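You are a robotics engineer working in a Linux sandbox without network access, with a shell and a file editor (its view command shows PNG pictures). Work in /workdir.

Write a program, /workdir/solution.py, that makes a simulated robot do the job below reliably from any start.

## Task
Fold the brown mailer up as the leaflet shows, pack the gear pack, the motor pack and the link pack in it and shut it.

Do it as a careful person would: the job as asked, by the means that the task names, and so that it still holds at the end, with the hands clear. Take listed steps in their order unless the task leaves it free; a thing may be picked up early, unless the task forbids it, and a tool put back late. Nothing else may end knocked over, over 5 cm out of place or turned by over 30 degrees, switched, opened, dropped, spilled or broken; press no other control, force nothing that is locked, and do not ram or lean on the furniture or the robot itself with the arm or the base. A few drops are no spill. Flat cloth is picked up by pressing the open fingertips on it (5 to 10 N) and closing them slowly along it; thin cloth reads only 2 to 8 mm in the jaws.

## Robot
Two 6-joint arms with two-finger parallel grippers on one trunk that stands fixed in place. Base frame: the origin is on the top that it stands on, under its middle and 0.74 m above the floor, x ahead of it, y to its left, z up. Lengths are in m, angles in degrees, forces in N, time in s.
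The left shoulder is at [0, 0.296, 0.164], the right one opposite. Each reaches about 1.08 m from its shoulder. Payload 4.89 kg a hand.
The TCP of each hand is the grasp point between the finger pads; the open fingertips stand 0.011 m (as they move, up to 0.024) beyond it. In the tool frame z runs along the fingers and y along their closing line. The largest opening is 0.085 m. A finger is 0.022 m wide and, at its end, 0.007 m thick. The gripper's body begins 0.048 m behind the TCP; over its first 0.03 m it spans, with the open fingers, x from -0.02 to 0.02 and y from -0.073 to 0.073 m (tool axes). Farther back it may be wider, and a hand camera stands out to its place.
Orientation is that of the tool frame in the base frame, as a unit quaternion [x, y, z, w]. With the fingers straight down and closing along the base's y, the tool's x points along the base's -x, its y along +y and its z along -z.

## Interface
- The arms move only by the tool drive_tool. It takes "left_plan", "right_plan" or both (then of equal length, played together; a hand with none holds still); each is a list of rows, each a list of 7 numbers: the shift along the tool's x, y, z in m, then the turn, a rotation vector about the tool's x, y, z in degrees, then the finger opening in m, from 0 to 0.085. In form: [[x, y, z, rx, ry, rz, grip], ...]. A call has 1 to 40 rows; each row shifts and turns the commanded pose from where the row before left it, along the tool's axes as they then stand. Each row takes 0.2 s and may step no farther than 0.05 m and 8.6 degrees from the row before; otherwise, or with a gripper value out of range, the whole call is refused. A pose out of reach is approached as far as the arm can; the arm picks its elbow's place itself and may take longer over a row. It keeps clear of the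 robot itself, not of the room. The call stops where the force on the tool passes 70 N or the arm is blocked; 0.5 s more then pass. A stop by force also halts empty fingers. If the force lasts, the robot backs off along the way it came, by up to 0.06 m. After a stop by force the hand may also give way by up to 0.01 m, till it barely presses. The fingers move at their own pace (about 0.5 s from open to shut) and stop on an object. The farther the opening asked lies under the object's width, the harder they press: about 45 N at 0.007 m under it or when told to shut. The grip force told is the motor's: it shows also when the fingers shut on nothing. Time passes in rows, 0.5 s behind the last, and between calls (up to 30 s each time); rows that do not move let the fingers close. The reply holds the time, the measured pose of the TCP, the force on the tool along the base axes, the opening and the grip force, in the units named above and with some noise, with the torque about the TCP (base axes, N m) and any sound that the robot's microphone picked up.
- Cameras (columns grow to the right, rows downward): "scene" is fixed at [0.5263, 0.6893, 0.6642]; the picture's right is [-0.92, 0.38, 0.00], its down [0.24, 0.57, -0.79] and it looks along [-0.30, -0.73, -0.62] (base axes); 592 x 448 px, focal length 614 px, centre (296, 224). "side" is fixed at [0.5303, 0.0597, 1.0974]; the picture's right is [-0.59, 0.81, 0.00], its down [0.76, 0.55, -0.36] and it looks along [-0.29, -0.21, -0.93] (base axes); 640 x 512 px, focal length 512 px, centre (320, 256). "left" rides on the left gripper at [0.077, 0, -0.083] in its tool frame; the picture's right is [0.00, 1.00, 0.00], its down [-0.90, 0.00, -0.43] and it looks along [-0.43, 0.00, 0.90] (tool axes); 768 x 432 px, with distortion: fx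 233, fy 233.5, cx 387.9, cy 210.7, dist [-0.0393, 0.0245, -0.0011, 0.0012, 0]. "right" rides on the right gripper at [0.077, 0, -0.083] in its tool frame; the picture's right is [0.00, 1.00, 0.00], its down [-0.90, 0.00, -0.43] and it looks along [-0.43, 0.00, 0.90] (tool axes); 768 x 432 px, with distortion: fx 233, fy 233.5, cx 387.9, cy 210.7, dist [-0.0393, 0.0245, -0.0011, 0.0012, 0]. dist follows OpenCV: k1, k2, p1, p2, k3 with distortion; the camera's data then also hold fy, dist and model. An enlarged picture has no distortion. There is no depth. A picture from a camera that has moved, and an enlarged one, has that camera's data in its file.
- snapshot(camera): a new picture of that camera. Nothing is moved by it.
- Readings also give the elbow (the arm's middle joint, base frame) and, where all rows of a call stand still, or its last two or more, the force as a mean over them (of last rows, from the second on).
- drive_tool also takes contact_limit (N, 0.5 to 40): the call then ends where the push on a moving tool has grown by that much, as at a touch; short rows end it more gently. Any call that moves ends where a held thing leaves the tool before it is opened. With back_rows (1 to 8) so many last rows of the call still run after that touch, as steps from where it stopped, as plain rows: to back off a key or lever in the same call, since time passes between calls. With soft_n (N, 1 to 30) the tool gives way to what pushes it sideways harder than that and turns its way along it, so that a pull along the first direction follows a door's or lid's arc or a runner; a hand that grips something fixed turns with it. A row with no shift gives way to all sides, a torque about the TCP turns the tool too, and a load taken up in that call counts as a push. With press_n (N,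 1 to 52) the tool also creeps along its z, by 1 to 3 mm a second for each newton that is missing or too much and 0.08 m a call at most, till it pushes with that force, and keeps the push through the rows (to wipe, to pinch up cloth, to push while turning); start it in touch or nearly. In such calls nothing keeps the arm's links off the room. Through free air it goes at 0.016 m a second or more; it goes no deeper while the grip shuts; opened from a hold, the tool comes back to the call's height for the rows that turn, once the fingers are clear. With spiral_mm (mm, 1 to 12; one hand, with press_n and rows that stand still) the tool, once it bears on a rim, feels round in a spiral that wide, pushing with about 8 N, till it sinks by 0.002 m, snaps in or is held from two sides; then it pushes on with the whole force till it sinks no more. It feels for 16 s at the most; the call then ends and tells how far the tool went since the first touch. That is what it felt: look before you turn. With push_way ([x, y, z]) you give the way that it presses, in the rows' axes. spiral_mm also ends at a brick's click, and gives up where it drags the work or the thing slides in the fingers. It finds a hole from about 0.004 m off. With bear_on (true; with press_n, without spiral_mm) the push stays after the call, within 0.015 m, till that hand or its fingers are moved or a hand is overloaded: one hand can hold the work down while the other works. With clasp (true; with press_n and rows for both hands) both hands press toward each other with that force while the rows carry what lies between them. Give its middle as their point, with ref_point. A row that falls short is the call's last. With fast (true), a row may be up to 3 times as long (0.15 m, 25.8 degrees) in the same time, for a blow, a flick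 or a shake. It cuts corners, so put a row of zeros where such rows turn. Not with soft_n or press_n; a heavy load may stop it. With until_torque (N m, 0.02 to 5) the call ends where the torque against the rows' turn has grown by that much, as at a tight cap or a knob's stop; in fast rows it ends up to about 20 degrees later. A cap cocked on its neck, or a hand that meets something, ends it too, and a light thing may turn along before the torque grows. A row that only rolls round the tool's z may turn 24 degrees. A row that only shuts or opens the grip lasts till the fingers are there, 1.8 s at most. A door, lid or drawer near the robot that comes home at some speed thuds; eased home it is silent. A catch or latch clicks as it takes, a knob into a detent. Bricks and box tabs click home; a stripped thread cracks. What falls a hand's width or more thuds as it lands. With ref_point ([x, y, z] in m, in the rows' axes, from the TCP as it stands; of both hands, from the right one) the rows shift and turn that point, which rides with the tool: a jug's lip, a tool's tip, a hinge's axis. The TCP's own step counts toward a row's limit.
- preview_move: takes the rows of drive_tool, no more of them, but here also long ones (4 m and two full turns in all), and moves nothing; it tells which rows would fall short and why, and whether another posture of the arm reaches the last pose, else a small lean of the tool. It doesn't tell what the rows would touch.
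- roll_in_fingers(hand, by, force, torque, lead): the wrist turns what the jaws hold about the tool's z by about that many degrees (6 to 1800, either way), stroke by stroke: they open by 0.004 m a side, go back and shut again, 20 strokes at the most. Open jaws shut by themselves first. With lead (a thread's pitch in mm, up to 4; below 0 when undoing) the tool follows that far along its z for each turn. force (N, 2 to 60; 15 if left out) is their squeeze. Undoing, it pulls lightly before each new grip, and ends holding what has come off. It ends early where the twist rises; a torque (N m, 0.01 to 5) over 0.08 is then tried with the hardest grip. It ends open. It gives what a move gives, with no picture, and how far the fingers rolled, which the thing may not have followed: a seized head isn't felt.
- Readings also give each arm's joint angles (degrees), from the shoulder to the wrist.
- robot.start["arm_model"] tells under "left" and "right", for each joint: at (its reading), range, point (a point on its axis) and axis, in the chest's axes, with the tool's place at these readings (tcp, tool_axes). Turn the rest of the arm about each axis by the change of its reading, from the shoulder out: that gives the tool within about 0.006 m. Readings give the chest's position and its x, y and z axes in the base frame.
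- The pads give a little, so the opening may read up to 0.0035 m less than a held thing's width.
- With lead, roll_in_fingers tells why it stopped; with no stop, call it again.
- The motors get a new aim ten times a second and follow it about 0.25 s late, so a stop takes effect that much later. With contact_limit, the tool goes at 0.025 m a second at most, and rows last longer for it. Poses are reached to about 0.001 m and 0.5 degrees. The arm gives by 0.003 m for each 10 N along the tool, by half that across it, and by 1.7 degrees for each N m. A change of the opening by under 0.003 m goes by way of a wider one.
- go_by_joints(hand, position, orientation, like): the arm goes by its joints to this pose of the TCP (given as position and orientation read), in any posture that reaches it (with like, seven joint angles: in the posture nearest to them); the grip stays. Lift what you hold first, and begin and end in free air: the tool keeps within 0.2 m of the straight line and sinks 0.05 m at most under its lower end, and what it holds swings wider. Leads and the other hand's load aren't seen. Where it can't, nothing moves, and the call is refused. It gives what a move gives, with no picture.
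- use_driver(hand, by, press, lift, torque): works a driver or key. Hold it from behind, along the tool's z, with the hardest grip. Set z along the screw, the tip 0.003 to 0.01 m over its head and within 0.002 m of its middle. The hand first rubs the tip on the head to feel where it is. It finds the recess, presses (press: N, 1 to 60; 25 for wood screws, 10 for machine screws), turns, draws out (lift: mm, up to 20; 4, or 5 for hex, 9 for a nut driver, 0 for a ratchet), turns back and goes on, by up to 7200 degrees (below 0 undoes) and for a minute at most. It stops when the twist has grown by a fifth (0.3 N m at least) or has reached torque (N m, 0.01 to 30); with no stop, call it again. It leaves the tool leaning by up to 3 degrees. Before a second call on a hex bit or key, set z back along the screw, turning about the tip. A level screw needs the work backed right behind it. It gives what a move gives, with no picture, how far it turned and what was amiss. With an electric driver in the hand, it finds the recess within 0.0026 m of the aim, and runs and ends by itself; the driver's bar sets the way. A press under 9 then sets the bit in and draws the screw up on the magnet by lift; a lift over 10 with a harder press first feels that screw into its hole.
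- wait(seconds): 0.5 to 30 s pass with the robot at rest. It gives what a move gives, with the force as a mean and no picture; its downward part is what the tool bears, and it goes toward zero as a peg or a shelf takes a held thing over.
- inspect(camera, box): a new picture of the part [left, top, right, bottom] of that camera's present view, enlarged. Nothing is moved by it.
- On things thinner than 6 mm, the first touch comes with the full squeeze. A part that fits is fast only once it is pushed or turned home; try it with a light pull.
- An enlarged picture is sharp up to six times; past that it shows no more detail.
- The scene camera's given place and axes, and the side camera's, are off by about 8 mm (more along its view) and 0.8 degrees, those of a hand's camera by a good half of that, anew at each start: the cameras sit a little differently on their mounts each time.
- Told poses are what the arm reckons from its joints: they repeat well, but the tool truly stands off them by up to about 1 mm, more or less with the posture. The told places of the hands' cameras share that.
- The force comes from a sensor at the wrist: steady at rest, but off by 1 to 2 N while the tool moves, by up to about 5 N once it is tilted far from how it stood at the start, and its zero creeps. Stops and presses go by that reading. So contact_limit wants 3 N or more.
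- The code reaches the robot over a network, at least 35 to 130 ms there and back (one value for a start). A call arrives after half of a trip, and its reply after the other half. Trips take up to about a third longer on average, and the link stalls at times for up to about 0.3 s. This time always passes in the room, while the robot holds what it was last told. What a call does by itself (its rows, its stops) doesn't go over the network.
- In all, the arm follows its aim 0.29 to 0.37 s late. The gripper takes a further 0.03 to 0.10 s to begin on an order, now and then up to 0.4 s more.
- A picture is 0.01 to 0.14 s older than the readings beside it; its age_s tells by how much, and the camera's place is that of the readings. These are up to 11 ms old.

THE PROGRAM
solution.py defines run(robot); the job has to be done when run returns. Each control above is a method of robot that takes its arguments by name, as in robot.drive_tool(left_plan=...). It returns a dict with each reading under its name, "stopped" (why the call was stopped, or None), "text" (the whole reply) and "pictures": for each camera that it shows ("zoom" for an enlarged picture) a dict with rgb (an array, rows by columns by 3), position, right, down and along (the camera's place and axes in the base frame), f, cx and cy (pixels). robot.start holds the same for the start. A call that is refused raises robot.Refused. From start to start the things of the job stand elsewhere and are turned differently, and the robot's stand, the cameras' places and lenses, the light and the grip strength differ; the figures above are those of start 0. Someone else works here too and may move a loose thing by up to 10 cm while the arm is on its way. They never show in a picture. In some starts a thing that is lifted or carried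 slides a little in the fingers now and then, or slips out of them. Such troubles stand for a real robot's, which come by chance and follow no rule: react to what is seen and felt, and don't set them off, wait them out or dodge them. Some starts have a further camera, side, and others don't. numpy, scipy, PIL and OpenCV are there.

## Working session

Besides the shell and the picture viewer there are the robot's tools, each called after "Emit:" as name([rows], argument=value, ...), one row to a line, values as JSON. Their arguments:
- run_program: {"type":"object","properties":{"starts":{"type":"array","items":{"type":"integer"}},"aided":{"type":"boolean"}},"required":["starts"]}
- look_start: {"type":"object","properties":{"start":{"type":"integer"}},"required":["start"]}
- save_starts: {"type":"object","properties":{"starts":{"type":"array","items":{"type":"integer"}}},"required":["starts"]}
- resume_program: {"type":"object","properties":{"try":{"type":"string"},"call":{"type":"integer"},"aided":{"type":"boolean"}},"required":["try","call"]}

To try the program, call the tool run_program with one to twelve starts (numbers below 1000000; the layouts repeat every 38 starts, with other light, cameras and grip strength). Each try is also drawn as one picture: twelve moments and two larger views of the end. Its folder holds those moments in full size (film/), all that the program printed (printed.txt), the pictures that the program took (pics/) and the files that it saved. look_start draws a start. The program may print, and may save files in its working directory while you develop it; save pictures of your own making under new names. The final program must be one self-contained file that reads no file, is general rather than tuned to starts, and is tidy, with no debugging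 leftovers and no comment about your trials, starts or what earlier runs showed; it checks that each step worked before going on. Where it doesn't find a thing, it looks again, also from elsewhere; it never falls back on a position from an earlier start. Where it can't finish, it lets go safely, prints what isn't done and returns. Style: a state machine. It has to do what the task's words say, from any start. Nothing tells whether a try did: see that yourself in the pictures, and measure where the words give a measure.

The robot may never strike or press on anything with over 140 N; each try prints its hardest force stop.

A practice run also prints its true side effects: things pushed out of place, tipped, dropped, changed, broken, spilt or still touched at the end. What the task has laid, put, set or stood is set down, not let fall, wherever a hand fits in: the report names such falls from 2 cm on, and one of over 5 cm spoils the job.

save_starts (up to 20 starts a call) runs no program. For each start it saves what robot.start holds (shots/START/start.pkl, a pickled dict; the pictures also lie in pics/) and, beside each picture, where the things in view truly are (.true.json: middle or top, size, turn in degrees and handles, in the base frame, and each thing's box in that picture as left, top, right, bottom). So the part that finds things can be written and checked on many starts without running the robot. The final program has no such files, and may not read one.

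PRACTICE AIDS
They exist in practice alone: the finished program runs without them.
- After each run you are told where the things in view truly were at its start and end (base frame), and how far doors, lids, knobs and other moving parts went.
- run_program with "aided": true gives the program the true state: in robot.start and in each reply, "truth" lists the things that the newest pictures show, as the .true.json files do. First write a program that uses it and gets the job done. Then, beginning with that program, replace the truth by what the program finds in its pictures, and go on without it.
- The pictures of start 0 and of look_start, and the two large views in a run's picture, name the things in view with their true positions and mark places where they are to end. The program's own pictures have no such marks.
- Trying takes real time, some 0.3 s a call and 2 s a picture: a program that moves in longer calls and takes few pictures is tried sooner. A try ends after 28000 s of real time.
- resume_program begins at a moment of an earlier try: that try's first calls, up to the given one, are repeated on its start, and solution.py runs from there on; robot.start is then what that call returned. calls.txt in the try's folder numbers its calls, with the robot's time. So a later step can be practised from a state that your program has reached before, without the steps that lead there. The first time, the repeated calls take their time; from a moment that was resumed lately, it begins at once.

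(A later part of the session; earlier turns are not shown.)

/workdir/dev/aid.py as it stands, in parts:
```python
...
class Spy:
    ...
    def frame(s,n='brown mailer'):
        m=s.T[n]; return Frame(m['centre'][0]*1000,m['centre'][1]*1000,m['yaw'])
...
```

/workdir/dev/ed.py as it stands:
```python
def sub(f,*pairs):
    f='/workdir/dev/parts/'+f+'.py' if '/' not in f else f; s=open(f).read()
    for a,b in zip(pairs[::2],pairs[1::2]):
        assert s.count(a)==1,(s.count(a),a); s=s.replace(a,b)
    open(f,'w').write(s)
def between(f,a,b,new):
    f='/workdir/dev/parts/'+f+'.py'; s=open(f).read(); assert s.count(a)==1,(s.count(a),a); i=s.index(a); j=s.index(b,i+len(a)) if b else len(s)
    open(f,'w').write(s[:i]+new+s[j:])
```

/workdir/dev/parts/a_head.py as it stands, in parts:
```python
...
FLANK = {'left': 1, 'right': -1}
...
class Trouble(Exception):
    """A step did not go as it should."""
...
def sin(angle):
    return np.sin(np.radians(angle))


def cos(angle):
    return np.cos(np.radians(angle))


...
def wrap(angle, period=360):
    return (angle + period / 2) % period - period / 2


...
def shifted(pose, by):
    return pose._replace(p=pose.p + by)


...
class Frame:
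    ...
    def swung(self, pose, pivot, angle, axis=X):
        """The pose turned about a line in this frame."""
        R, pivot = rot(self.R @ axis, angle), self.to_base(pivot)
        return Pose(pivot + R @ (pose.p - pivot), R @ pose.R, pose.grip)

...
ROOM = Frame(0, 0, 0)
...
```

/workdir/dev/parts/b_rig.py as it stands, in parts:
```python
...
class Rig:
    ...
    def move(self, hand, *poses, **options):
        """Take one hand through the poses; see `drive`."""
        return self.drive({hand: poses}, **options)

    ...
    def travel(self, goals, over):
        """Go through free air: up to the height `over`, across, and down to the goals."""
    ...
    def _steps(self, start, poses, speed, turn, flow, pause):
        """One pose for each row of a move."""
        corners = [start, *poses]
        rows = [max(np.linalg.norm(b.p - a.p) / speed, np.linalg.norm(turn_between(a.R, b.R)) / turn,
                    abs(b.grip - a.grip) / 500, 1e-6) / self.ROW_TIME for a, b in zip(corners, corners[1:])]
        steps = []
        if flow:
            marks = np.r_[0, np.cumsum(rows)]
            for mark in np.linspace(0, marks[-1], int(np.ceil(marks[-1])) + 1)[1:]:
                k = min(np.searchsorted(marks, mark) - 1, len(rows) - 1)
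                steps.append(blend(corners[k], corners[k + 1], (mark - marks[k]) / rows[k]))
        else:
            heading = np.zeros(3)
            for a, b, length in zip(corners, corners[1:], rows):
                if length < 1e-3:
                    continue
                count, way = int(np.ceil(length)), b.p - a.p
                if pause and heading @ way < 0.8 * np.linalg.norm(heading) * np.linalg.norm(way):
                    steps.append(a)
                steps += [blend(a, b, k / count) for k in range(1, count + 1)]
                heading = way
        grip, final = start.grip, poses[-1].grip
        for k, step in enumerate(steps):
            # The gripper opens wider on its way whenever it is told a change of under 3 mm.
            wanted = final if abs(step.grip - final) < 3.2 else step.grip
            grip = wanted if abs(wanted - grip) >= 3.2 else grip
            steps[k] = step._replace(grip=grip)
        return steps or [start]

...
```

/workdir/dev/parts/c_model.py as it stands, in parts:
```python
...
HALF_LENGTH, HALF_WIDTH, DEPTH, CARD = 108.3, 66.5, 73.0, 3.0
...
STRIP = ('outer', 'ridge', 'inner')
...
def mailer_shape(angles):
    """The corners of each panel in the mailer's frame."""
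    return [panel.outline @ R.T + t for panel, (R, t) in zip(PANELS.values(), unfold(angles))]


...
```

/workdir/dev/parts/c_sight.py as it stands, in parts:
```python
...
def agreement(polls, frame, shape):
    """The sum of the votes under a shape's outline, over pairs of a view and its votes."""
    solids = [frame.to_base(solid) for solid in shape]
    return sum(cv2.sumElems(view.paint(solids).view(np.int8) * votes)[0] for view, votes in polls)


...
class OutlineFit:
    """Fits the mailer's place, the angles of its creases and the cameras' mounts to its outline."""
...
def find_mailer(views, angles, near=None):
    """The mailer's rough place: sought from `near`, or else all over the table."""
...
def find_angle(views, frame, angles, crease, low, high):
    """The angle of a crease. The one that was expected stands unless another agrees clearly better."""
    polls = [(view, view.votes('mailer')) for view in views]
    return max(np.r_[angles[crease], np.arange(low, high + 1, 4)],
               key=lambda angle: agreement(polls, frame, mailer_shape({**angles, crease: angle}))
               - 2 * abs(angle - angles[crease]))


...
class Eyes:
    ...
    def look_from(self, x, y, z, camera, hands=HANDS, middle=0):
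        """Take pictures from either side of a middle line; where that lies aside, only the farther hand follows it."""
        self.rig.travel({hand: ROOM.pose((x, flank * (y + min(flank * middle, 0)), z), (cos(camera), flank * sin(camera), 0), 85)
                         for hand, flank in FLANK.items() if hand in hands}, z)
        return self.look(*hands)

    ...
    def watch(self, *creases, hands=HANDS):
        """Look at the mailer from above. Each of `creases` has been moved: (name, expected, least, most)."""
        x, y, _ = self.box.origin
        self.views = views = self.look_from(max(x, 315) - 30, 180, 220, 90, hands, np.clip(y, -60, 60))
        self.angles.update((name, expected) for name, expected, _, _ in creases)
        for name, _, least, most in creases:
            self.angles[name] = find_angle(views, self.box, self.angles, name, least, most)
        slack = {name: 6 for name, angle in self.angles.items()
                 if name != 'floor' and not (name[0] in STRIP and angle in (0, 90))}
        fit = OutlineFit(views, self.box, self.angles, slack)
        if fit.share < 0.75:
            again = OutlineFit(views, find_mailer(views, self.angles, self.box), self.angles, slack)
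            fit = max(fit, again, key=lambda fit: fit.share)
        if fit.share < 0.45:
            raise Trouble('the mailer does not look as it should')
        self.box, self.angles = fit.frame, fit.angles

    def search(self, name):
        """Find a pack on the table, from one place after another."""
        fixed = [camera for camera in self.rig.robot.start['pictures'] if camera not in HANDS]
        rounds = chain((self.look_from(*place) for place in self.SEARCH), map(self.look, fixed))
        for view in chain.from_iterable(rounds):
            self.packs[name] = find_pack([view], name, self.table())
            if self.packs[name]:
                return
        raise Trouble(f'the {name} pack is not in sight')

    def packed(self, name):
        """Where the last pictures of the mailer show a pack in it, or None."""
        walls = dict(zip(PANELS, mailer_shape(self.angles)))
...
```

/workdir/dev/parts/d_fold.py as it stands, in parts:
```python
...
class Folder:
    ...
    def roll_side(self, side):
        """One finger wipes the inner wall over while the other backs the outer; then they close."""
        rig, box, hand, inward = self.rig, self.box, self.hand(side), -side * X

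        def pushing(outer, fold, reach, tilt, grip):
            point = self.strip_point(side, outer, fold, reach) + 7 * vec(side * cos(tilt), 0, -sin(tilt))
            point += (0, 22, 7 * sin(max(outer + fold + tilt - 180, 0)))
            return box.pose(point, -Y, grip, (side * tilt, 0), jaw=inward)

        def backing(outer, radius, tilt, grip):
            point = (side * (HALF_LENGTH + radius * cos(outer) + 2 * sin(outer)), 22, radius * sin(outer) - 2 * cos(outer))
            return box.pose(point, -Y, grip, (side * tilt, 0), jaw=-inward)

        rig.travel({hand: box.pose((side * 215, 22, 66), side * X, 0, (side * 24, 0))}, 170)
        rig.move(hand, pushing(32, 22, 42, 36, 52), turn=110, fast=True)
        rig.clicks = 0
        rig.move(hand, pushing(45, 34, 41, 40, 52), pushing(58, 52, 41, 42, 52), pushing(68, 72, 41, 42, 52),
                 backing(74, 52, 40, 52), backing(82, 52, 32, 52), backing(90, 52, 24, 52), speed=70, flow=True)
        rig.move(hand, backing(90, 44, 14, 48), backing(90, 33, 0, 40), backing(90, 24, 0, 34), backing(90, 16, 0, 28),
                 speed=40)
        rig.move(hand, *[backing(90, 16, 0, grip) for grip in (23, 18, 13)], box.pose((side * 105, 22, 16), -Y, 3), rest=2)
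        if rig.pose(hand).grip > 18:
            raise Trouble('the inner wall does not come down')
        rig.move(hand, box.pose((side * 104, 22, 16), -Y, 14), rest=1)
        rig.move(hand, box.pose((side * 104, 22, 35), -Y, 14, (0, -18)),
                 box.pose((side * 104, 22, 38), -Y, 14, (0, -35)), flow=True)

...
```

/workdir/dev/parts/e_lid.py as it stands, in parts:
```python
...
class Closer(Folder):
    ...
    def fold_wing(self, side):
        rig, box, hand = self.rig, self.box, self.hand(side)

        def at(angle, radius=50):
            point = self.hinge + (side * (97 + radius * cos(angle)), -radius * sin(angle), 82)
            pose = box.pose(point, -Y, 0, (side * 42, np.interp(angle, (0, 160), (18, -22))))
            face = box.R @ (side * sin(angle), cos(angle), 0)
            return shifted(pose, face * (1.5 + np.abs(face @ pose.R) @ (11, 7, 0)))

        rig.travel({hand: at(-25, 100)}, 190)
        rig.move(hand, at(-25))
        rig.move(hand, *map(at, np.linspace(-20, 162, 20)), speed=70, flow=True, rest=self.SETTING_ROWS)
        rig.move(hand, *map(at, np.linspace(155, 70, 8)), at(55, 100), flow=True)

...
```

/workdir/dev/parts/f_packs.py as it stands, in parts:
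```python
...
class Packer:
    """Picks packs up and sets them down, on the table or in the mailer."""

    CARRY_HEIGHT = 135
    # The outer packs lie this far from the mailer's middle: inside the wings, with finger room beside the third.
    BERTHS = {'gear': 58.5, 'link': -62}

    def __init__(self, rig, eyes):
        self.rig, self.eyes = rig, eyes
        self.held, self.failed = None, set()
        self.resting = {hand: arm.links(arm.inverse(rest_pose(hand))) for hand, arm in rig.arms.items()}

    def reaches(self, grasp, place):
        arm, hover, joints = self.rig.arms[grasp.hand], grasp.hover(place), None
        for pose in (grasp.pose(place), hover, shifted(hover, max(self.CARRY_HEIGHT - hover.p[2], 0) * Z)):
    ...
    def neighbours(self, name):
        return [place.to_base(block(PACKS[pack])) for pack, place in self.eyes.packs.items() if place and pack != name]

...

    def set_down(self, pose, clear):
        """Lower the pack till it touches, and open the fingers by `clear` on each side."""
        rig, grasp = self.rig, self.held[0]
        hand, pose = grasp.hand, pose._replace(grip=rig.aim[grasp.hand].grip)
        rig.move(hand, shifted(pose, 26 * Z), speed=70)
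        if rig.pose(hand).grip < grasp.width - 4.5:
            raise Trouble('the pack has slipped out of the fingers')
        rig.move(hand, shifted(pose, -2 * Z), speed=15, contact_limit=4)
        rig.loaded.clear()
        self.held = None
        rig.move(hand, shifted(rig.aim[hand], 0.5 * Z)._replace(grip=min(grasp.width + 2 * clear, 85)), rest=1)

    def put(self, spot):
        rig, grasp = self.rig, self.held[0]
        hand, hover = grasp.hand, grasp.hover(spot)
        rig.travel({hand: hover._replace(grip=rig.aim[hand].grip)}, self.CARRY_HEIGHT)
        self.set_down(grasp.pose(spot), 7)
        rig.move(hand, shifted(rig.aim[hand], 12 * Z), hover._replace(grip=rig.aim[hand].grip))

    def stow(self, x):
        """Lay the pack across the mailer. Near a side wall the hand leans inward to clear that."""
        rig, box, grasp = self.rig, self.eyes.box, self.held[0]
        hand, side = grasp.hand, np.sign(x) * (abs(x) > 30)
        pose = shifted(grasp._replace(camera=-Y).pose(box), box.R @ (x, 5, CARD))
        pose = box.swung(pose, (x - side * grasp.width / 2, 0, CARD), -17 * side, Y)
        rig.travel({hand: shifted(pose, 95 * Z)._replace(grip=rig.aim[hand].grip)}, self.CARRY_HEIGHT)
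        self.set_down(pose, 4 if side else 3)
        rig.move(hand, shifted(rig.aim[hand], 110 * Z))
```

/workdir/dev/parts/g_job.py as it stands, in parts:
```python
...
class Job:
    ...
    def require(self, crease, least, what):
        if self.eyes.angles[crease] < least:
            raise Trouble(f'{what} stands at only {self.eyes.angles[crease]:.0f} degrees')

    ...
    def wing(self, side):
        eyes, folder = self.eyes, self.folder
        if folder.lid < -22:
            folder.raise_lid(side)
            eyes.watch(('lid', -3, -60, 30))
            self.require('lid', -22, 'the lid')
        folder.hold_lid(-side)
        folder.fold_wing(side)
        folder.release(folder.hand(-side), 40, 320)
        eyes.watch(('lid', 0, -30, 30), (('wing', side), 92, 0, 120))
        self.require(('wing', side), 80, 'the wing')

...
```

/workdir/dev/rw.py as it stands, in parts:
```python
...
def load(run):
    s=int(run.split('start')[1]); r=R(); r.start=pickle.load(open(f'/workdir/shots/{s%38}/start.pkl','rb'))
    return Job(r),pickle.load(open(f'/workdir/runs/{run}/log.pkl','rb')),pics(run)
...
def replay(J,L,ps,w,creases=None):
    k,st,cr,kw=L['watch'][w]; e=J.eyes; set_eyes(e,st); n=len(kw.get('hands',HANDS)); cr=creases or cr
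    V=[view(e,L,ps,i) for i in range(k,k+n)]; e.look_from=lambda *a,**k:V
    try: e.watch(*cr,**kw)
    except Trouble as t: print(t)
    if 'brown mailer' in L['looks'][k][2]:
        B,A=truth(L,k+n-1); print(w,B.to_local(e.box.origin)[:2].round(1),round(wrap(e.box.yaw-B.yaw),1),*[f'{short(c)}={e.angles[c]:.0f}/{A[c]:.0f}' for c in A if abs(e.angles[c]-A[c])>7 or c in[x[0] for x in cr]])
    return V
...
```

```bash
cd /workdir && W=200 dev/g 027_start22 214 345
```

```text
215 407s approach L(-440.2,209.9,319.9) F(0,-1,2) w85 |
216 411s approach R(435.9,67.9,102.6) F(-0,-0,1) w85 |
218 412s pick R(434.0,68.1,33.2) F(0,-0,1) w76 |
219 414s pick R(434.6,68.1,4.2) F(-0,-1,1) w76 |
220 416s pick R(434.9,67.8,0.6) F(-1,-2,7) w55 | gear (399,-424,8,90,0)
221 418s pick R(434.5,67.8,94.2) F(0,-1,-1) w55 | gear (399,-424,102,90,0)
222 422s stow R(57.0,4.1,105.4) F(0,-0,1) w55 | gear (335,-45,112,-180,17)
223 423s set_down R(56.8,4.0,36.7) F(0,0,1) w55 | gear (335,-44,44,-180,17)
224 426s set_down R(57.2,4.2,12.9) F(0,0,1) w55 TOUCH | gear (335,-45,20,-180,17)
225 427s set_down R(56.7,4.2,14.6) F(0,0,1) w63 | gear (335,-48,11,180,0)
226 429s stow R(56.7,3.7,124.4) F(0,-0,0) w63 |
227 432s look_from L(-169.9,-32.3,221.1) F(-1,-0,1) w85 R(180.6,-31.7,219.8) F(-0,-0,0) w85 |
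 SEE (330,10,269.9) q=0.80 err(0.3,-1.0,-0.1) RBE=82/90 RFE=85/90 LBE=82/90 LFE=86/90
== LINK 229
230 435s approach R(460.5,207.6,319.5) F(-0,-1,0) w85 |
231 440s approach L(-396.3,-109.0,99.7) F(-0,-1,-0) w85 |
233 441s pick L(-395.8,-129.7,38.8) F(-1,-1,-0) w85 |
234 443s pick L(-396.2,-138.3,12.8) F(-1,-1,-1) w85 |
235 444s pick L(-396.5,-140.8,8.4) F(-1,-0,1) w69 |
236 446s pick L(-394.8,-110.6,94.5) F(-1,-2,-1) w69 | link (220,405,94,-94,0)
237 450s put L(-259.4,43.9,94.9) F(-1,-1,1) w69 | link (375,270,94,180,0)
238 451s set_down L(-289.9,43.3,33.7) F(-0,-0,1) w69 | link (374,300,33,180,0)
239 454s set_down L(-290.2,43.5,8.6) F(-1,-0,2) w69 TOUCH | link (374,300,8,180,0)
240 455s set_down L(-287.5,43.4,13.1) F(-1,-0,1) w84 |
241 457s put L(-257.2,43.8,98.8) F(-1,-0,1) w84 |
243 458s approach R(460.5,207.8,319.3) F(0,-0,0) w85 |
244 461s approach L(-289.2,43.0,107.4) F(-0,-0,1) w84 |
246 463s pick L(-290.1,42.6,34.5) F(0,-1,2) w68 |
247 465s pick L(-290.2,42.9,6.3) F(0,-1,1) w68 |
248 466s pick L(-290.2,42.8,2.0) F(0,-2,2) w48 | link (374,300,8,-180,0)
249 468s pick L(-290.0,42.5,96.6) F(-0,-1,1) w48 | link (374,300,103,-180,0)
250 471s stow L(-59.7,4.3,106.8) F(-0,-1,1) w48 | link (336,68,112,180,17)
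251 472s set_down L(-60.3,4.4,37.6) F(-0,-1,1) w48 | link (336,68,43,180,17)
252 475s set_down L(-59.5,4.9,12.0) F(-1,-1,2) w48 TOUCH | link (336,68,18,-180,17)
253 476s set_down L(-57.9,4.9,13.7) F(-0,-0,2) w57 | brown(331,11,2,-90,0) gear (335,-47,11,180,0) link (336,70,11,-180,0)
254 478s stow L(-58.0,3.8,123.8) F(-0,-0,0) w57 |
255 481s look_from L(-168.8,-33.0,219.3) F(1,-1,2) w85 R(181.3,-32.1,219.1) F(1,-0,0) w85 |
 SEE (330,11,269.9) q=0.78 err(0.2,-1.1,-0.1) RBE=81/90 RFE=85/90 LBE=82/90 LFE=85/90
== MOTOR 257
258 484s approach R(461.5,207.8,319.5) F(0,-1,0) w85 |
259 488s approach L(-401.2,7.6,107.4) F(0,-1,2) w85 |
261 489s pick L(-400.6,7.7,34.3) F(-0,-1,2) w64 |
262 491s pick L(-400.3,7.7,5.5) F(0,-1,2) w64 |
263 492s pick L(-400.3,7.7,1.5) F(-0,-1,3) w44 | motor(339,411,9,12,0)
264 494s pick L(-399.8,7.2,96.7) F(-0,-1,1) w44 | motor(339,411,103,12,0)
265 503s stow L(-3.4,2.4,98.8) F(0,-1,2) w44 | motor(332,14,106,179,1)
266 505s set_down L(-3.1,2.6,30.5) F(-1,-0,1) w44 | motor(333,14,37,179,1)
267 507s set_down L(-3.0,2.4,13.6) F(0,-1,3) w44 TOUCH | motor(333,14,20,179,0)
268 508s set_down L(-3.0,2.4,14.6) F(-0,-1,1) w50 | gear (335,-50,11,180,0) motor(333,14,12,180,0) link (336,75,11,180,0)
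269 510s stow L(-3.8,2.4,124.9) F(-0,-2,1) w50 |
270 513s look_from L(-169.3,-31.4,219.5) F(0,-1,1) w85 R(181.8,-33.9,219.1) F(0,-0,0) w85 |
271 514s look_from R(180.0,-30.9,220.1) F(0,-1,0) w85 |
 SEE (330,11,269.9) q=0.79 err(0.4,-1.2,-0.1) RBE=80/90 RFE=85/90 LBE=82/90 LFE=85/90
== RIGHT_WING 273
274 518s raise_lid R(189.7,168.8,149.3) F(1,-5,2) w70 |
275 519s raise_lid R(128.5,134.9,122.7) F(1,-5,2) w70 |
276 520s pinch R(126.7,134.3,122.5) F(-1,-6,3) w3 | brown(332,10,2,-90,0) gear (336,-51,11,180,0) motor(334,13,12,180,0) link (337,74,11,180,0) L=-47
277 525s raise_lid R(126.5,41.5,147.0) F(2,-3,5) w3 | brown(334,9,2,-90,0) gear (338,-51,11,179,0) motor(336,12,12,180,0) link (339,73,11,180,0) BW=86 L=27
278 528s raise_lid R(184.7,67.4,191.9) F(1,-4,1) w40 | brown(331,8,2,-88,0) gear (337,-53,11,-179,0) motor(332,11,12,-179,0) link (334,72,11,-178,0) RLW=1
279 531s look_from L(-173.1,-25.4,219.4) F(0,-1,1) w85 R(176.3,-36.7,220.0) F(0,-0,0) w85 |
 SEE (330,8,271.4) q=0.82 err(0.0,-1.3,-0.6) L=8/27 RBE=82/90 RFE=83/90 LBE=83/90 LFE=86/90
282 534s hold_lid L(-14.9,66.6,294.3) F(-0,-1,2) w85 | L=5
283 535s hold_lid L(-14.7,68.0,244.4) F(0,-1,2) w85 |
284 537s hold_lid L(-14.4,73.7,212.9) F(0,-2,1) w14 |
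285 538s pinch L(-14.4,73.7,213.1) F(0,-2,2) w3 | L=4 TF=0
286 541s fold_wing R(180.5,130.1,156.0) F(1,-4,2) w0 | brown(331,8,2,-89,0) gear (337,-52,11,-179,0) motor(333,11,12,-179,0) link (335,72,11,-179,0)
287 542s fold_wing R(135.1,108.4,156.2) F(1,-3,1) w0 |
288 550s fold_wing R(53.8,50.2,156.0) F(2,-4,1) w0 | brown(327,9,2,-89,0) gear (332,-52,11,-179,0) motor(328,12,12,-179,0) link (331,73,11,-179,0) L=2 TF=2 RLW=162
289 552s fold_wing R(163.3,3.6,156.6) F(0,-3,1) w0 | brown(327,8,2,-89,0) RLW=94
290 553s release L(-16.0,77.3,214.1) F(-0,-1,1) w40 | TF=1
291 554s let_go L(-16.3,77.0,298.0) F(-0,-1,1) w40 |
292 557s look_from L(-173.0,-10.6,219.0) F(-0,-1,1) w85 R(172.2,-76.8,220.5) F(0,-0,1) w85 | brown(343,12,2,-79,0) gear (361,-41,11,-176,0) motor(350,20,12,-175,0) link (338,80,11,-173,0) L=4
 SEE (342,12,280.2) q=0.76 err(-0.4,-1.0,-0.8) L=7/4 RBE=82/90 RFE=84/90 RLW=24/94 LBE=83/90 LFE=86/90
Trouble with folding the right wing in: the wing stands at only 24 degrees
295 558s release R(172.4,-76.8,220.0) F(0,-0,0) w85 |
296 559s let_go R(172.2,-77.6,230.1) F(0,-0,0) w85 |
297 560s release L(-173.0,-10.5,219.1) F(-0,-1,2) w85 |
298 561s let_go L(-172.7,-10.8,229.6) F(-0,-1,2) w85 |
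299 562s look_from L(-170.7,1.7,220.9) F(-0,-1,1) w85 R(170.8,-64.7,219.8) F(-0,-1,1) w85 |
 SEE (342,12,280.2) q=0.80 err(-0.2,-0.5,-0.8) RBE=84/90 RFE=85/90 RLW=24/94 LBE=84/90 LFE=86/90
== RIGHT_WING 301
302 564s hold_lid L(-13.9,72.7,294.6) F(-0,-1,2) w85 |
303 566s hold_lid L(-14.3,72.4,245.4) F(-1,-1,2) w85 |
304 567s hold_lid L(-13.9,72.1,213.1) F(0,-2,1) w14 |
305 569s pinch L(-14.8,72.9,213.4) F(0,-1,1) w3 | brown(342,12,2,-80,0) motor(349,20,12,-175,0) L=3 TF=0
306 571s fold_wing R(181.4,128.3,156.3) F(-0,-4,2) w0 | brown(343,12,2,-80,0) gear (361,-40,11,-177,0) motor(350,21,12,-176,0) link (339,81,11,-173,0)
307 572s fold_wing R(135.9,106.4,156.8) F(0,-3,1) w0 |
308 580s fold_wing R(54.0,44.1,156.3) F(1,-4,1) w0 | brown(344,13,2,-80,0) gear (362,-40,11,-177,0) motor(351,21,12,-175,0) link (340,81,11,-173,0) RLW=161
309 582s fold_wing R(164.6,-3.5,156.6) F(-0,-3,1) w0 | L=4 TF=-0 RLW=96
310 584s release L(-14.3,70.7,215.2) F(0,-1,1) w40 | motor(351,21,12,-176,0)
311 585s let_go L(-14.4,70.6,298.4) F(0,-1,1) w40 |
312 587s look_from L(-169.8,-2.1,220.1) F(1,-1,3) w85 R(172.8,-62.5,220.6) F(0,-0,1) w85 | motor(351,21,12,-175,0)
 SEE (344,13,279.8) q=0.83 err(-0.1,0.0,-0.2) L=5/5 RBE=84/90 RFE=85/90 RLW=89/96 LBE=84/90 LFE=86/90
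== LEFT_WING 314
315 590s hold_lid R(15.2,69.8,294.8) F(0,-1,2) w85 |
316 591s hold_lid R(15.0,70.5,245.3) F(0,-0,1) w85 |
317 593s hold_lid R(15.5,72.5,212.9) F(1,-1,1) w14 |
318 594s pinch R(15.5,72.5,213.1) F(0,-1,1) w3 | motor(351,21,12,-176,0) L=3 TF=1
319 597s fold_wing L(-181.1,128.2,156.5) F(-0,-1,1) w0 | motor(351,22,12,-176,0) link (341,82,11,-174,0)
320 598s fold_wing L(-135.8,106.4,156.5) F(0,-1,1) w0 |
321 606s fold_wing L(-53.4,48.4,156.1) F(-2,-1,4) w0 | brown(341,12,2,-80,0) gear (359,-41,11,-177,0) motor(347,21,12,-176,0) link (337,81,11,-174,0) LLW=162 L=2 TF=2
322 608s fold_wing L(-163.4,-0.7,156.4) F(-0,-0,2) w0 | brown(342,13,2,-80,0) gear (360,-40,11,-177,0) motor(348,21,12,-176,0) link (338,81,11,-174,0) LLW=94
323 609s release R(15.5,74.1,215.0) F(1,-1,1) w40 | motor(349,21,12,-176,0)
324 610s let_go R(15.6,73.8,298.3) F(0,-1,0) w40 |
325 613s look_from L(-169.2,1.4,220.1) F(-0,0,2) w85 R(171.7,-58.9,219.6) F(0,-1,1) w85 |
 SEE (342,13,279.5) q=0.85 err(-0.2,-0.1,-0.5) L=2/2 RBE=84/90 RFE=86/90 RLW=89/96 LBE=84/90 LFE=86/90 LLW=91/94
== SHUT 327
328 616s back_stop L(-169.0,113.1,63.5) F(-3,0,-2) w0 |
329 617s back_stop L(0.4,97.0,53.2) F(-2,0,-2) w0 |
330 619s back_stop L(0.1,76.0,53.5) F(-2,1,-2) w0 |
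331 621s hold_lid R(15.6,79.9,295.5) F(0,-2,1) w85 |
332 622s hold_lid R(15.6,77.8,245.4) F(-0,-2,1) w85 |
333 624s hold_lid R(15.7,71.4,239.4) F(0,-1,1) w14 |
334 625s pinch R(15.9,72.3,239.7) F(1,-2,1) w3 | brown(341,13,2,-80,0) gear (359,-40,11,-177,0) motor(348,22,12,-176,0) link (338,82,11,-174,0) L=3 TF=0
335 630s fold_tuck R(17.2,126.5,182.3) F(1,-2,8) w3 | brown(339,14,8,-80,5) gear (358,-39,16,-177,5) motor(347,22,17,-176,5) link (337,82,17,-174,5) L=-31 TF=115
336 632s fold_tuck R(15.6,22.7,214.1) F(1,-2,7) w3 | brown(339,13,2,-81,0) gear (357,-40,11,-178,0) motor(346,22,12,-176,0) link (336,82,11,-174,0) L=10 TF=66
337 634s fold_tuck R(15.0,-23.4,228.1) F(1,-3,2) w30 | gear (357,-40,11,-177,0) L=6 TF=62
338 638s shut R(0.2,84.2,184.9) F(-1,-1,4) w75 |
339 644s shut R(0.9,-39.8,97.0) F(0,-1,2) w41 stopped in row 25 (right hand): the held thing left the tool; the commanded pose is now th | brown(347,15,2,-81,0) gear (364,-39,11,-178,0) motor(353,23,1
340 645s shut R(1.0,-39.9,96.9) F(1,-1,4) w40 |
341 651s shut R(0.9,-41.9,82.9) F(1,4,18) w49 | brown(338,14,2,-81,0) gear (356,-41,11,-178,0) motor(346,23,12,-176,0) link (335,83,11,-174,0) FW=90 LLW=95 BW=91 L=82 TF=97
342 652s let_go R(0.6,-42.8,100.8) F(0,-1,1) w44 stopped in row 2 (right hand): the held thing left the tool; the commanded pose is now the | brown(337,13,2,-81,0) gear (355,-41,11,-177,0) motor(345,2
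343 653s let_go R(-0.0,-41.1,127.8) F(0,-1,1) w44 |
344 656s leave_back L(-250.3,132.8,53.4) F(-3,0,-2) w0 |
345 657s leave_back L(-281.3,152.3,109.9) F(-1,-1,-1) w0 |
```

```bash
cd /workdir && python3 -c "
import json
d=json.load(open('shots/22/pics/000_side.true.json'))
for t in (d if isinstance(d,list) else d.get('things',d)): print(json.dumps(t)[:520])
" | head -40
```

```text
{"name": "brown mailer", "centre": [0.266, 0.051, 0.002], "size": [0.216, 0.133, 0.003], "yaw": 103.0, "tilt": 0, "foot_top_z": [0.0, 0.003], "box": [263, 257, 381, 335]}
{"name": "gear pack", "centre": [0.278, -0.314, 0.008], "size": [0.09, 0.055, 0.016], "yaw": 86.0, "tilt": 0, "foot_top_z": [0.0, 0.016], "box": [105, 252, 160, 291]}
{"name": "brown mailer inside", "top": [0.262, 0.05, 0.003], "size": [0.172, 0.106], "yaw": 103.0}
{"name": "motor pack", "centre": [0.339, 0.41, 0.009], "size": [0.08, 0.044, 0.017], "yaw": 13.0, "tilt": 0, "foot_top_z": [0.0, 0.017], "box": [491, 341, 522, 387]}
{"name": "link pack", "centre": [0.19, 0.406, 0.008], "size": [0.07, 0.048, 0.016], "yaw": -94.0, "tilt": 0, "foot_top_z": [0.0, 0.016], "box": [490, 268, 533, 301]}
{"name": "brown mailer left front ear", "centre": [0.396, -0.057, 0.002], "handles": [[0.398, -0.081, 0.002]], "moves": "turns", "axis": [-0.97, -0.23, 0.0], "pivot": [0.391, -0.027, 0.002], "now": -0.0, "shut_open": [90.0, 0.0], "box": [236, 336, 271, 373]}
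{"name": "brown mailer front wall", "centre": [0.366, 0.075, 0.002], "moves": "turns", "axis": [0.23, -0.97, 0.0], "pivot": [0.331, 0.066, 0.002], "now": 0.0, "shut_open": [90.0, 0.0], "box": [268, 326, 384, 374]}
{"name": "brown mailer left outer wall", "centre": [0.299, -0.09, 0.002], "moves": "turns", "axis": [-0.97, -0.23, 0.0], "pivot": [0.291, -0.054, 0.002], "now": 0.0, "shut_open": [90.0, 0.0], "box": [225, 265, 267, 339]}
{"name": "brown mailer left wall top", "centre": [0.309, -0.129, 0.002], "moves": "turns", "axis": [-0.97, -0.23, 0.0], "pivot": [0.308, -0.125, 0.002], "now": 0.0, "shut_open": [90.0, 0.0], "box": [222, 270, 228, 337]}
{"name": "brown mailer left inner wall", "centre": [0.318, -0.167, 0.002], "handles": [[0.324, -0.194, 0.002]], "moves": "turns", "axis": [-0.97, -0.23, 0.0], "pivot": [0.309, -0.132, 0.002], "now": 0.0, "shut_open": [90.0, 0.0], "box": [184, 270, 225, 338]}
{"name": "brown mailer right front ear", "centre": [0.334, 0.206, 0.002], "handles": [[0.324, 0.229, 0.002]], "moves": "turns", "axis": [0.97, 0.23, 0.0], "pivot": [0.343, 0.177, 0.002], "now": -0.0, "shut_open": [90.0, 0.0], "box": [380, 326, 416, 364]}
{"name": "brown mailer right inner wall", "centre": [0.214, 0.269, 0.002], "handles": [[0.208, 0.297, 0.002]], "moves": "turns", "axis": [0.97, 0.23, 0.0], "pivot": [0.222, 0.234, 0.002], "now": 0.0, "shut_open": [90.0, 0.0], "box": [416, 254, 461, 321]}
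{"name": "brown mailer right wall top", "centre": [0.223, 0.231, 0.002], "moves": "turns", "axis": [0.97, 0.23, 0.0], "pivot": [0.224, 0.228, 0.002], "now": 0.0, "shut_open": [90.0, 0.0], "box": [413, 255, 423, 322]}
{"name": "brown mailer left back ear", "centre": [0.198, -0.104, 0.002], "handles": [[0.208, -0.127, 0.002]], "moves": "turns", "axis": [-0.97, -0.23, 0.0], "pivot": [0.189, -0.075, 0.002], "now": 0.0, "shut_open": [90.0, 0.0], "box": [231, 230, 265, 266]}
```

```bash
cd /workdir && W=190 dev/g 027_start22 120 125; W=190 dev/g 027_start22 143 200 | grep -v "release\|let_go"; grep -h "SEE.*OW" runs/02[57]*/printed.txt | sed 's/ *$//' | grep -o "[LR][OI]W=[-0-9/]*" | tr '\n' ' '; cat dev/ed.py; cat dev/rw.py
```

```text
120 246s raise_side L(-212.9,-0.9,65.0) F(-0,-0,1) w0 | LFE=88 LOW=46 LWT=6 LIW=21 LBE=85
121 247s let_go R(55.0,0.2,16.6) F(-0,-1,0) w30 stopped in row 3 (right hand): the held thing left the tool; the commanded pose is now the |
122 248s let_go R(54.8,0.2,125.0) F(-0,-0,-0) w30 |
123 250s look_from L(-181.7,-30.3,220.5) F(-1,-1,1) w85 R(179.8,-30.5,218.1) F(-0,-0,0) w85 |
 SEE (326,0,270.0) q=0.90 err(-0.2,-0.2,0.0) RFE=84/88 LOW=44/46 LIW=24/21
== RIGHT_OUTER 125
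143 286s raise_side R(212.0,-0.4,64.7) F(0,-2,1) w0 | RFE=88 RIW=21 RWT=7 ROW=46 RBE=86
146 290s look_from L(-178.9,-30.7,219.0) F(0,0,2) w85 R(180.8,-30.9,219.5) F(0,0,0) w85 |
 SEE (326,0,270.1) q=0.82 err(-0.1,-0.3,0.1) RFE=84/88 ROW=47/46 RIW=22/21 LIW=24/21
== RIGHT_INNER 148
149 292s hold_ears L(-106.7,5.3,99.4) F(-0,-1,1) w85 |
150 293s hold_ears L(-106.6,4.4,79.2) F(-0,-0,1) w85 |
151 306s hold_ears L(-106.0,1.7,69.9) F(-0,1,11) w63 | LFE=88 FW=92 LOW=39 LBE=86 BW=90
152 308s hold_ears L(-105.9,1.9,69.0) F(-3,-2,32) w66 | LOW=35
153 310s roll_side R(214.5,20.8,66.5) F(0,-2,1) w0 | brown(327,0,2,-90,0) LBE=87 RBE=88 BW=91
154 312s roll_side R(228.5,21.2,58.3) F(0,-2,0) w52 |
155 316s roll_side R(86.7,20.1,65.0) F(3,-1,4) w55 | RFE=90 RIW=38 RWT=57 LBE=88 ROW=90 RBE=90
156 318s roll_side R(96.2,20.8,16.4) F(-0,-0,1) w28 | LFE=90 RIW=100 RWT=63
157 320s roll_side R(105.0,21.0,16.4) F(1,-0,1) w9 | RIW=117
158 321s roll_side R(103.7,20.7,16.4) F(-2,-0,0) w15 | RIW=114 RWT=62
159 322s roll_side R(104.0,20.7,39.1) F(-1,0,3) w15 | RWT=61 LBE=89
162 326s seat_side R(105.1,20.7,38.7) F(-0,1,1) w9 | brown(327,1,2,-90,0) RIW=120 RWT=60
163 328s seat_side R(105.5,20.6,32.0) F(2,0,6) w10 | brown(327,0,2,-90,0)
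164 329s seat_side R(105.5,20.7,24.8) F(3,-1,22) w9 | brown(327,1,2,-90,0) RIW=112 RWT=68
165 331s seat_side R(105.9,19.7,21.4) F(4,0,48) w9 heard: click, click | RIW=91 RWT=89
166 333s leave_side R(105.3,20.2,22.5) F(-1,1,18) w26 |
169 338s look_from L(-180.7,-31.0,218.0) F(-0,-0,1) w85 R(179.5,-31.7,219.9) F(-0,0,0) w85 | LOW=37
 SEE (326,-0,270.3) q=0.77 err(0.5,-1.3,0.3) RBE=83/90 ROW=90/90 LWT=10/6 LIW=26/20
== LEFT_INNER 171
172 340s hold_down R(105.7,-0.8,106.2) F(-1,-0,0) w60 |
173 341s hold_down R(105.6,-0.4,78.4) F(-0,-0,1) w60 |
174 342s hold_down R(104.3,0.6,75.5) F(1,-4,30) w65 | ROW=90
175 344s roll_side L(-216.2,20.3,68.6) F(-5,-1,14) w0 | LOW=-0 LWT=8 LIW=66 RWT=89
176 346s roll_side L(-227.9,19.1,56.1) F(0,-0,1) w52 | brown(328,0,2,-90,0) LOW=13 LWT=5 LIW=31
177 349s roll_side L(-88.4,19.1,64.9) F(-2,1,7) w58 | brown(329,-2,2,-90,0) LFE=89 LOW=81 LWT=16 LIW=93 RIW=90 LBE=88
178 351s roll_side L(-89.9,19.6,40.0) F(21,-9,47) w64 | LOW=87 LWT=25 LIW=115 RWT=90 LBE=89
179 353s roll_side L(-89.8,19.8,39.6) F(32,-3,43) w65 | brown(330,4,2,-90,0) LWT=27 LIW=112 RIW=88 RWT=91 ROW=90
Trouble with rolling the left inner wall over: the inner wall does not come down
186 364s look_from L(-171.4,-32.9,219.9) F(-0,-1,1) w85 R(187.8,-39.4,218.8) F(-0,-0,0) w85 |
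 SEE (331,9,270.7) q=0.77 err(0.1,-1.3,-0.3) RBE=82/90 RFE=86/90 LWT=16/26 LIW=27/64
== LEFT_INNER 188
189 365s hold_down R(105.1,-1.6,105.4) F(0,-1,1) w60 |
190 366s hold_down R(105.1,-1.2,77.4) F(0,-1,1) w60 |
191 368s hold_down R(103.9,-0.3,75.4) F(2,-4,31) w65 | ROW=90
192 370s roll_side L(-214.7,21.8,66.6) F(0,-0,2) w0 |
193 372s roll_side L(-227.5,22.3,58.2) F(0,0,2) w52 |
194 375s roll_side L(-86.2,20.9,63.3) F(-2,-2,1) w52 | LFE=90 LOW=89 LWT=29 LIW=72 LBE=90
195 377s roll_side L(-96.0,20.6,17.1) F(-1,-0,3) w28 | LOW=90 LWT=45 LIW=117
196 379s roll_side L(-105.0,21.2,16.9) F(-4,-1,1) w9 | LWT=58 LIW=122
197 380s roll_side L(-103.1,21.3,16.6) F(1,-1,0) w14 | LWT=54 LIW=120
198 382s roll_side L(-103.0,20.8,39.3) F(1,1,4) w15 | LWT=48 LIW=124
LOW=44/46 LIW=23/21 ROW=44/46 RIW=23/20 LOW=43/46 ROW=90/90 RIW=90/87 LIW=16/20 RIW=90/87 LOW=90/90 LIW=90/85 LOW=44/46 LIW=24/21 ROW=46/46 RIW=23/21 ROW=90/90 LOW=90/90 LIW=90/86 LOW=44/46 LIW=24/21 ROW=45/46 RIW=25/21 ROW=90/90 LIW=25/20 LOW=90/90 LIW=90/86 LOW=45/46 LIW=24/21 ROW=44/46 RIW=23/21 ROW=90/90 LIW=25/21 LOW=90/90 LIW=90/86 LOW=44/46 LIW=24/21 ROW=47/46 RIW=22/21 LIW=24/21 ROW=90/90 LIW=26/20 LOW=90/90 LOW=44/46 LIW=23/21 ROW=43/46 RIW=25/21 ROW=90/90 LOW=90/90 LIW=90/87 LOW=47/46 LIW=21/21 ROW=44/46 RIW=24/20 ROW=90/90 LIW=26/20 LOW=90/90 LIW=90/87 def sub(f,*pairs):
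    f='/workdir/dev/parts/'+f+'.py' if '/' not in f else f; s=open(f).read()
    for a,b in zip(pairs[::2],pairs[1::2]):
        assert s.count(a)==1,(s.count(a),a); s=s.replace(a,b)
    open(f,'w').write(s)
def between(f,a,b,new):
    f='/workdir/dev/parts/'+f+'.py'; s=open(f).read(); assert s.count(a)==1,(s.count(a),a); i=s.index(a); j=s.index(b,i+len(a)) if b else len(s)
    open(f,'w').write(s[:i]+new+s[j:])
"""replay watches offline: rw.py run [indices to draw]"""
import sys; sys.path.insert(0,'/workdir/dev')
from vis import *
exec(open('/workdir/dev/aid.py').read())
class R: pass
def load(run):
    s=int(run.split('start')[1]); r=R(); r.start=pickle.load(open(f'/workdir/shots/{s%38}/start.pkl','rb'))
    return Job(r),pickle.load(open(f'/workdir/runs/{run}/log.pkl','rb')),pics(run)
def view(e,L,ps,i):
    P=L['looks'][i][1]; v=View(ps[i],e.cameras[ps[i]['name']],P and Pose(*P)); v.rgb=ps[i]['rgb']; return v
def truth(L,i):
    T=L['looks'][i][2]; return tframe(T['brown mailer']),{k:T.get(tname(k),{}).get('now',0) for k in PANELS if k!='floor'}
def short(n): return ''.join(w[0] for w in tname(n).split()).upper()
def replay(J,L,ps,w,creases=None):
    k,st,cr,kw=L['watch'][w]; e=J.eyes; set_eyes(e,st); n=len(kw.get('hands',HANDS)); cr=creases or cr
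    V=[view(e,L,ps,i) for i in range(k,k+n)]; e.look_from=lambda *a,**k:V
    try: e.watch(*cr,**kw)
    except Trouble as t: print(t)
    if 'brown mailer' in L['looks'][k][2]:
        B,A=truth(L,k+n-1); print(w,B.to_local(e.box.origin)[:2].round(1),round(wrap(e.box.yaw-B.yaw),1),*[f'{short(c)}={e.angles[c]:.0f}/{A[c]:.0f}' for c in A if abs(e.angles[c]-A[c])>7 or c in[x[0] for x in cr]])
    return V
if __name__=='__main__':
    J,L,ps=load(sys.argv[1]); ims=[]
    for w in map(int,sys.argv[2:]):
        V=replay(J,L,ps,w); e=J.eyes
        ims+=[overlay(v,[e.box.to_base(p) for p in mailer_shape(e.angles)],k=2)[250:,330:1230] for v in V]
    sheet(ims)
```

```bash
cd /workdir/dev && cat > /tmp/e1.py <<'EOF'
from ed import *
sub('b_rig',"""                if pause and heading @ way < 0.8 * np.linalg.norm(heading) * np.linalg.norm(way):
                    steps.append(a)
""","""                if pause:
                    # Fast rows cut corners, so the hand waits there: the longer, the sharper the corner.
                    straight = np.linalg.norm(heading) * np.linalg.norm(way)
                    steps += [a for corner in (22, 60) if heading @ way < cos(corner) * straight]
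""")
sub('d_fold',"""        rig.travel({hand: box.pose((side * 215, 22, 66), side * X, 0, (side * 24, 0))}, 170)
""","""        rig.travel({hand: box.pose((side * 240, 22, 66), side * X, 0, (side * 24, 0))}, 170)
""")
sub('c_sight',"""    return max(np.r_[angles[crease], np.arange(low, high + 1, 4)],
               key=lambda angle: agreement(polls, frame, mailer_shape({**angles, crease: angle}))
               - 2 * abs(angle - angles[crease]))
""","""    return max(np.r_[angles[crease], np.arange(low, high + 1, 4)],
               key=lambda angle: agreement(polls, frame, mailer_shape({**angles, crease: angle}))
               - 2 * abs(angle - angles[crease]) - 100 * (angle != angles[crease]))
""","""        self.rig.travel({hand: ROOM.pose((x, flank * (y + min(flank * middle, 0)), z), (cos(camera), flank * sin(camera), 0), 85)
                         for hand, flank in FLANK.items() if hand in hands}, z)
""","""        goals = {hand: ROOM.pose((x, flank * (y + min(flank * middle, 0)), z), (cos(camera), flank * sin(camera), 0), 85)
                 for hand, flank in FLANK.items() if hand in hands}
        self.rig.travel(goals, max(z, *[self.rig.aim[hand].p[2] for hand in hands]))
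""")
between('c_sight',"        x, y, _ = self.box.origin\n        self.views = views = self.look_from(max(x, 315)","    def search(",'''        self.angles.update((name, expected) for name, expected, _, _ in creases)
        x, y, _ = self.box.origin
        lid_stands = 60 < self.angles['wall', 1] + self.angles['lid'] < 150
        place = (x + 45, 215, 290) if lid_stands else (max(x, 315) - 30, 180, 220)
        self.views = self.look_from(*place, 90, hands, np.clip(y, -60, 60))
        fit = self._fit(self.box, self.angles)
        angles = dict(fit.angles)
        for name, _, least, most in creases:
            angles[name] = find_angle(self.views, fit.frame, angles, name, least, most)
        if angles != fit.angles:
            fit = self._fit(fit.frame, angles)
        if fit.share < 0.45:
            raise Trouble('the mailer does not look as it should')
        self.box, self.angles = fit.frame, fit.angles

    def _fit(self, frame, angles):
        """The better of two fits: one from where the mailer was, one from where it seems to be."""
        slack = {name: 6 for name, angle in angles.items()
                 if name != 'floor' and not (name[0] in STRIP and angle in (0, 90))}
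        fit, rough = OutlineFit(self.views, frame, angles, slack), find_mailer(self.views, angles, frame)
        if np.linalg.norm(rough.origin - fit.frame.origin) < 6 and abs(wrap(rough.yaw - fit.frame.yaw)) < 3:
            return fit
        return max(fit, OutlineFit(self.views, rough, angles, slack), key=lambda fit: fit.share)

''')
sub('f_packs',"""    # The outer packs lie this far from the mailer's middle: inside the wings, with finger room beside the third.
    BERTHS = {'gear': 58.5, 'link': -62}
""","""    # Where the packs lie along the mailer: side by side, clear of the lid's wings.
    BERTHS = {'gear': 52, 'link': -56, 'motor': -3.5}
""",'''    def set_down(self, pose, clear):
        """Lower the pack till it touches, and open the fingers by `clear` on each side."""''','''    def set_down(self, pose, clear):
        """Lower the pack till it touches or reaches the pose, and open the fingers by `clear` on each side."""''',
"""        rig.move(hand, shifted(pose, 26 * Z), speed=70)
""","""        rig.move(hand, shifted(pose, 26 * Z), speed=70)
""","shifted(pose, -2 * Z), speed=15, contact_limit=4)","pose, speed=15, contact_limit=4)",
"self.set_down(grasp.pose(spot), 7)","self.set_down(shifted(grasp.pose(spot), -2 * Z), 7)")
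between('f_packs','    def stow(self, x):',None,'''    def stow(self, x):
        """Lay the pack across the mailer.

        Near a side wall the hand leans inward to clear that. In the middle there is no room for
        the fingers between the packs, so they stop just over the neighbours.
        """
        rig, box, grasp = self.rig, self.eyes.box, self.held[0]
        hand, side = grasp.hand, np.sign(x) * (abs(x) > 30)
        pose = shifted(grasp._replace(camera=-Y).pose(box), box.R @ (x, 5, CARD - 2 if side else CARD + 15))
        pose = box.swung(pose, (x - side * grasp.width / 2, 0, CARD), -14 * side, Y)
        rig.travel({hand: shifted(pose, 95 * Z)._replace(grip=rig.aim[hand].grip)}, self.CARRY_HEIGHT)
        self.set_down(pose, 4)
        rig.move(hand, shifted(rig.aim[hand], 110 * Z))


''')
sub('e_lid',"np.linspace(-20, 162, 20)","np.linspace(-20, 160, 20)")
sub('g_job',"self.require(('wing', side), 80, 'the wing')","self.require(('wing', side), 60, 'the wing')")
EOF
python3 /tmp/e1.py && cd .. && cat dev/loc.py | head -30; sed -n 1,140p dev/sim.py | cut -c1-260
```

```text
Traceback (most recent call last):
  File "/tmp/e1.py", line 1, in <module>
    from ed import *
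ModuleNotFoundError: No module named 'ed'
sed: can't read dev/sim.py: No such file or directory
```

```bash
cd /workdir && PYTHONPATH=dev python3 /tmp/e1.py && cat dev/loc.py | head -12; grep -n "def \|^class " dev/sim.py | cut -c1-200; cat > /tmp/t20.py <<'EOF'
import sys; sys.path.insert(0,'/workdir/dev')
from rw import *
import time
for run in sys.argv[1:]:
    J,L,ps=load(run); print(run); t=time.time()
    for w in range(len(L['watch'])): replay(J,L,ps,w)
    print((time.time()-t)/len(L['watch']))
EOF
python3 /tmp/t20.py 027_start22 027_start7
```

```text
"""local harness"""
import sys,glob; sys.path.insert(0,'/workdir/dev')
import sim as S
from sim import Sim,things
for _f in sorted(glob.glob('/workdir/dev/parts/[a-h]_*.py')): exec(compile(open(_f).read(),_f,'exec'),globals())
exec(open('/workdir/dev/aid.py').read(),globals())
def resume(f,log=True,start=6,edge=.43,**k):
    s=Sim(start,edge=edge,**k); s.load(f); spy=Spy(s,log); rig=Rig(spy); F=Closer(rig); F.box=spy.frame()
    for h in HANDS: rig.aim[h]=rig.aim[h]._replace(grip=s.g[h]*1000)
    if log: spy.after=s.report
    return s,spy,rig,F
import mujoco
5:def rect(x0,x1,y0,y1): return [(x0,y0),(x1,y0),(x1,y1),(x0,y1)]
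6:def panels():
23:def build(th,hp,mu=0.6,edge=0.47,muf=0.7):
26:    def body(p,par):
67:def f3(v): return ' '.join(f'{x:.6g}' for x in v)
68:def g2q(w): return np.radians(40.06)-np.arcsin((0.037-(0.0854-w)/2)/0.0575)
69:def q2g(q): return 0.0854-2*(0.037-0.0575*np.sin(np.radians(40.06)-q))
70:class Arm:
71:    def __init__(s,m):
75:    def fk(s,q):
81:    def ik(s,p,R,q=None,n=12):
88:    def caps(s,q):
92:def segd(a,b,c,d):
97:def clearance(caps):
113:def things(s):
118:class Refused(Exception): pass
119:class Sim:
121:    def __init__(s,start=6,mu=0.6,edge=0.47,place=None,muf=0.7):
134:    def save(s,f): pickle.dump((s.d.qpos,s.d.qvel,s.d.ctrl,s.d.time,s.m.qpos_spring,s.m.jnt_stiffness,s.hi,s.lo,s.cmd,s.g,s.gq,s.bear,s.lock,{h:a.q for h,a in s.arm.items()}),open(f,'wb'))
135:    def load(s,f):
139:    def pose(s,h): return s.d.xpos[s.bid[h]].copy(),s.d.xmat[s.bid[h]].reshape(3,3).copy()
140:    def tick(s):
155:    def watch(s):
163:    def arms(s,hs):
179:    def report(s):
183:    def drive_tool(s,left_plan=None,right_plan=None,contact_limit=None,press_n=None,push_way=None,bear_on=False,fast=False):
221:    def wait(s,seconds):
224:    def snapshot(s,camera):
237:    def reply(s,stop=None):
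247:    def faces(s):
258:    def render(s,az,el,W=400,Hh=320,scale=800,at=(0,.03,.07)):
274:    def shot(s,tag='',view=None):
276:    def sheet(s,f='/tmp/s.png',cols=4,most=16):
281:    def preset(s,**A):
286:    def nopacks(s):
027_start22
0 [0.4 0.6] 0.2
1 [-0.4  0.2] -0.5 FW=91/92 RFE=-40/-42 LFE=-38/-42
2 [-0.5 -0.2] -0.1
3 [-0.3 -0.6] 0.0 BW=81/83 L=-43/-45 RBE=-45/-42 LBE=-40/-42
4 [ 0.2 -0.5] 0.0 RBE=85/86 RFE=85/88
5 [-0.1 -0.2] 0.0 LBE=86/85 LFE=85/88
6 [-0.1 -0.3] 0.0 LOW=47/46 LIW=19/21
7 [-0.2 -0.2] 0.1 ROW=46/46 RIW=21/21
8 [ 0.5 -1.3] 0.3 ROW=90/90
9 [ 0.1 -1.3] -0.3 RBE=82/90 LWT=16/26 LIW=27/64
10 [ 0.5 -1.1] -0.1 RBE=82/90 LOW=90/90
11 [ 0.3 -1. ] -0.1 RBE=82/90 LBE=82/90
12 [ 0.2 -1.1] -0.1 RBE=81/90 LBE=82/90
13 [ 0.4 -1.2] -0.1 RBE=80/90 LBE=82/90
14 [ 0.1 -1.1] -0.6 L=6/27 RBE=82/90
15 [-0.3 -0.9] -0.8 L=4/4 RLW=91/94
16 [-0.2 -0.5] -0.8 RLW=24/94
17 [-0.   0.1] -0.2 L=4/5 RLW=92/96
18 [-0.2 -0.1] -0.5 L=2/2 LLW=91/94
19 [-0.1 -0.6] 0.1 L=80/81 TF=96/97
0.0994457483291626
027_start7
0 [0.3 0.2] -0.1
1 [0.8 0.3] 0.1 FW=90/92 RFE=-42/-42 LFE=-41/-42
2 [-0.  -0.2] -0.1
3 [-0.7 -1.1] 0.1 BW=81/83 L=-43/-46 RBE=-45/-42 LBE=-40/-42
4 [-0.1 -0.6] -0.0 RBE=84/85 RFE=85/88
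5 [-0.3 -0.3] 0.1 LBE=86/84 LFE=85/89
6 [-0.3 -0.2] -0.0 LOW=45/46 LIW=24/21
7 [-0.2 -0.9] -0.0 ROW=45/46 RIW=26/20
8 [ 0.1 -1.5] 0.4 ROW=90/90
9 [-0.9 -0.4] 0.4 RBE=82/90 LOW=90/90
10 [-1.1 -0.4] 0.2 RBE=82/90 LBE=82/90
11 [-0.8 -0.8] 0.3 RBE=81/90 LBE=82/90
12 [-0.6 -0.7] 0.4 RBE=82/90 LBE=82/90
13 [-0.3 -0.6] -0.5 L=6/25
14 [-0.  -0.9] 0.2 L=6/2 RLW=90/92
15 [-0.4 -1.2] 0.3 L=10/2 RLW=70/92 LLW=-8/0
16 [-0.7 -1.1] -0.4 L=6/4 RLW=90/96
17 [-1.1 -1.5] -0.4 RLW=71/96 LLW=-8/0
18 [-0.5 -1.8] -0.4 L=7/5 RLW=91/96
19 [-0.8 -2.2] -0.4 RLW=74/96
20 [-0.5 -1.8] -0.8 L=7/5 RLW=91/96 LBE=82/90
0.1050339766911098
```

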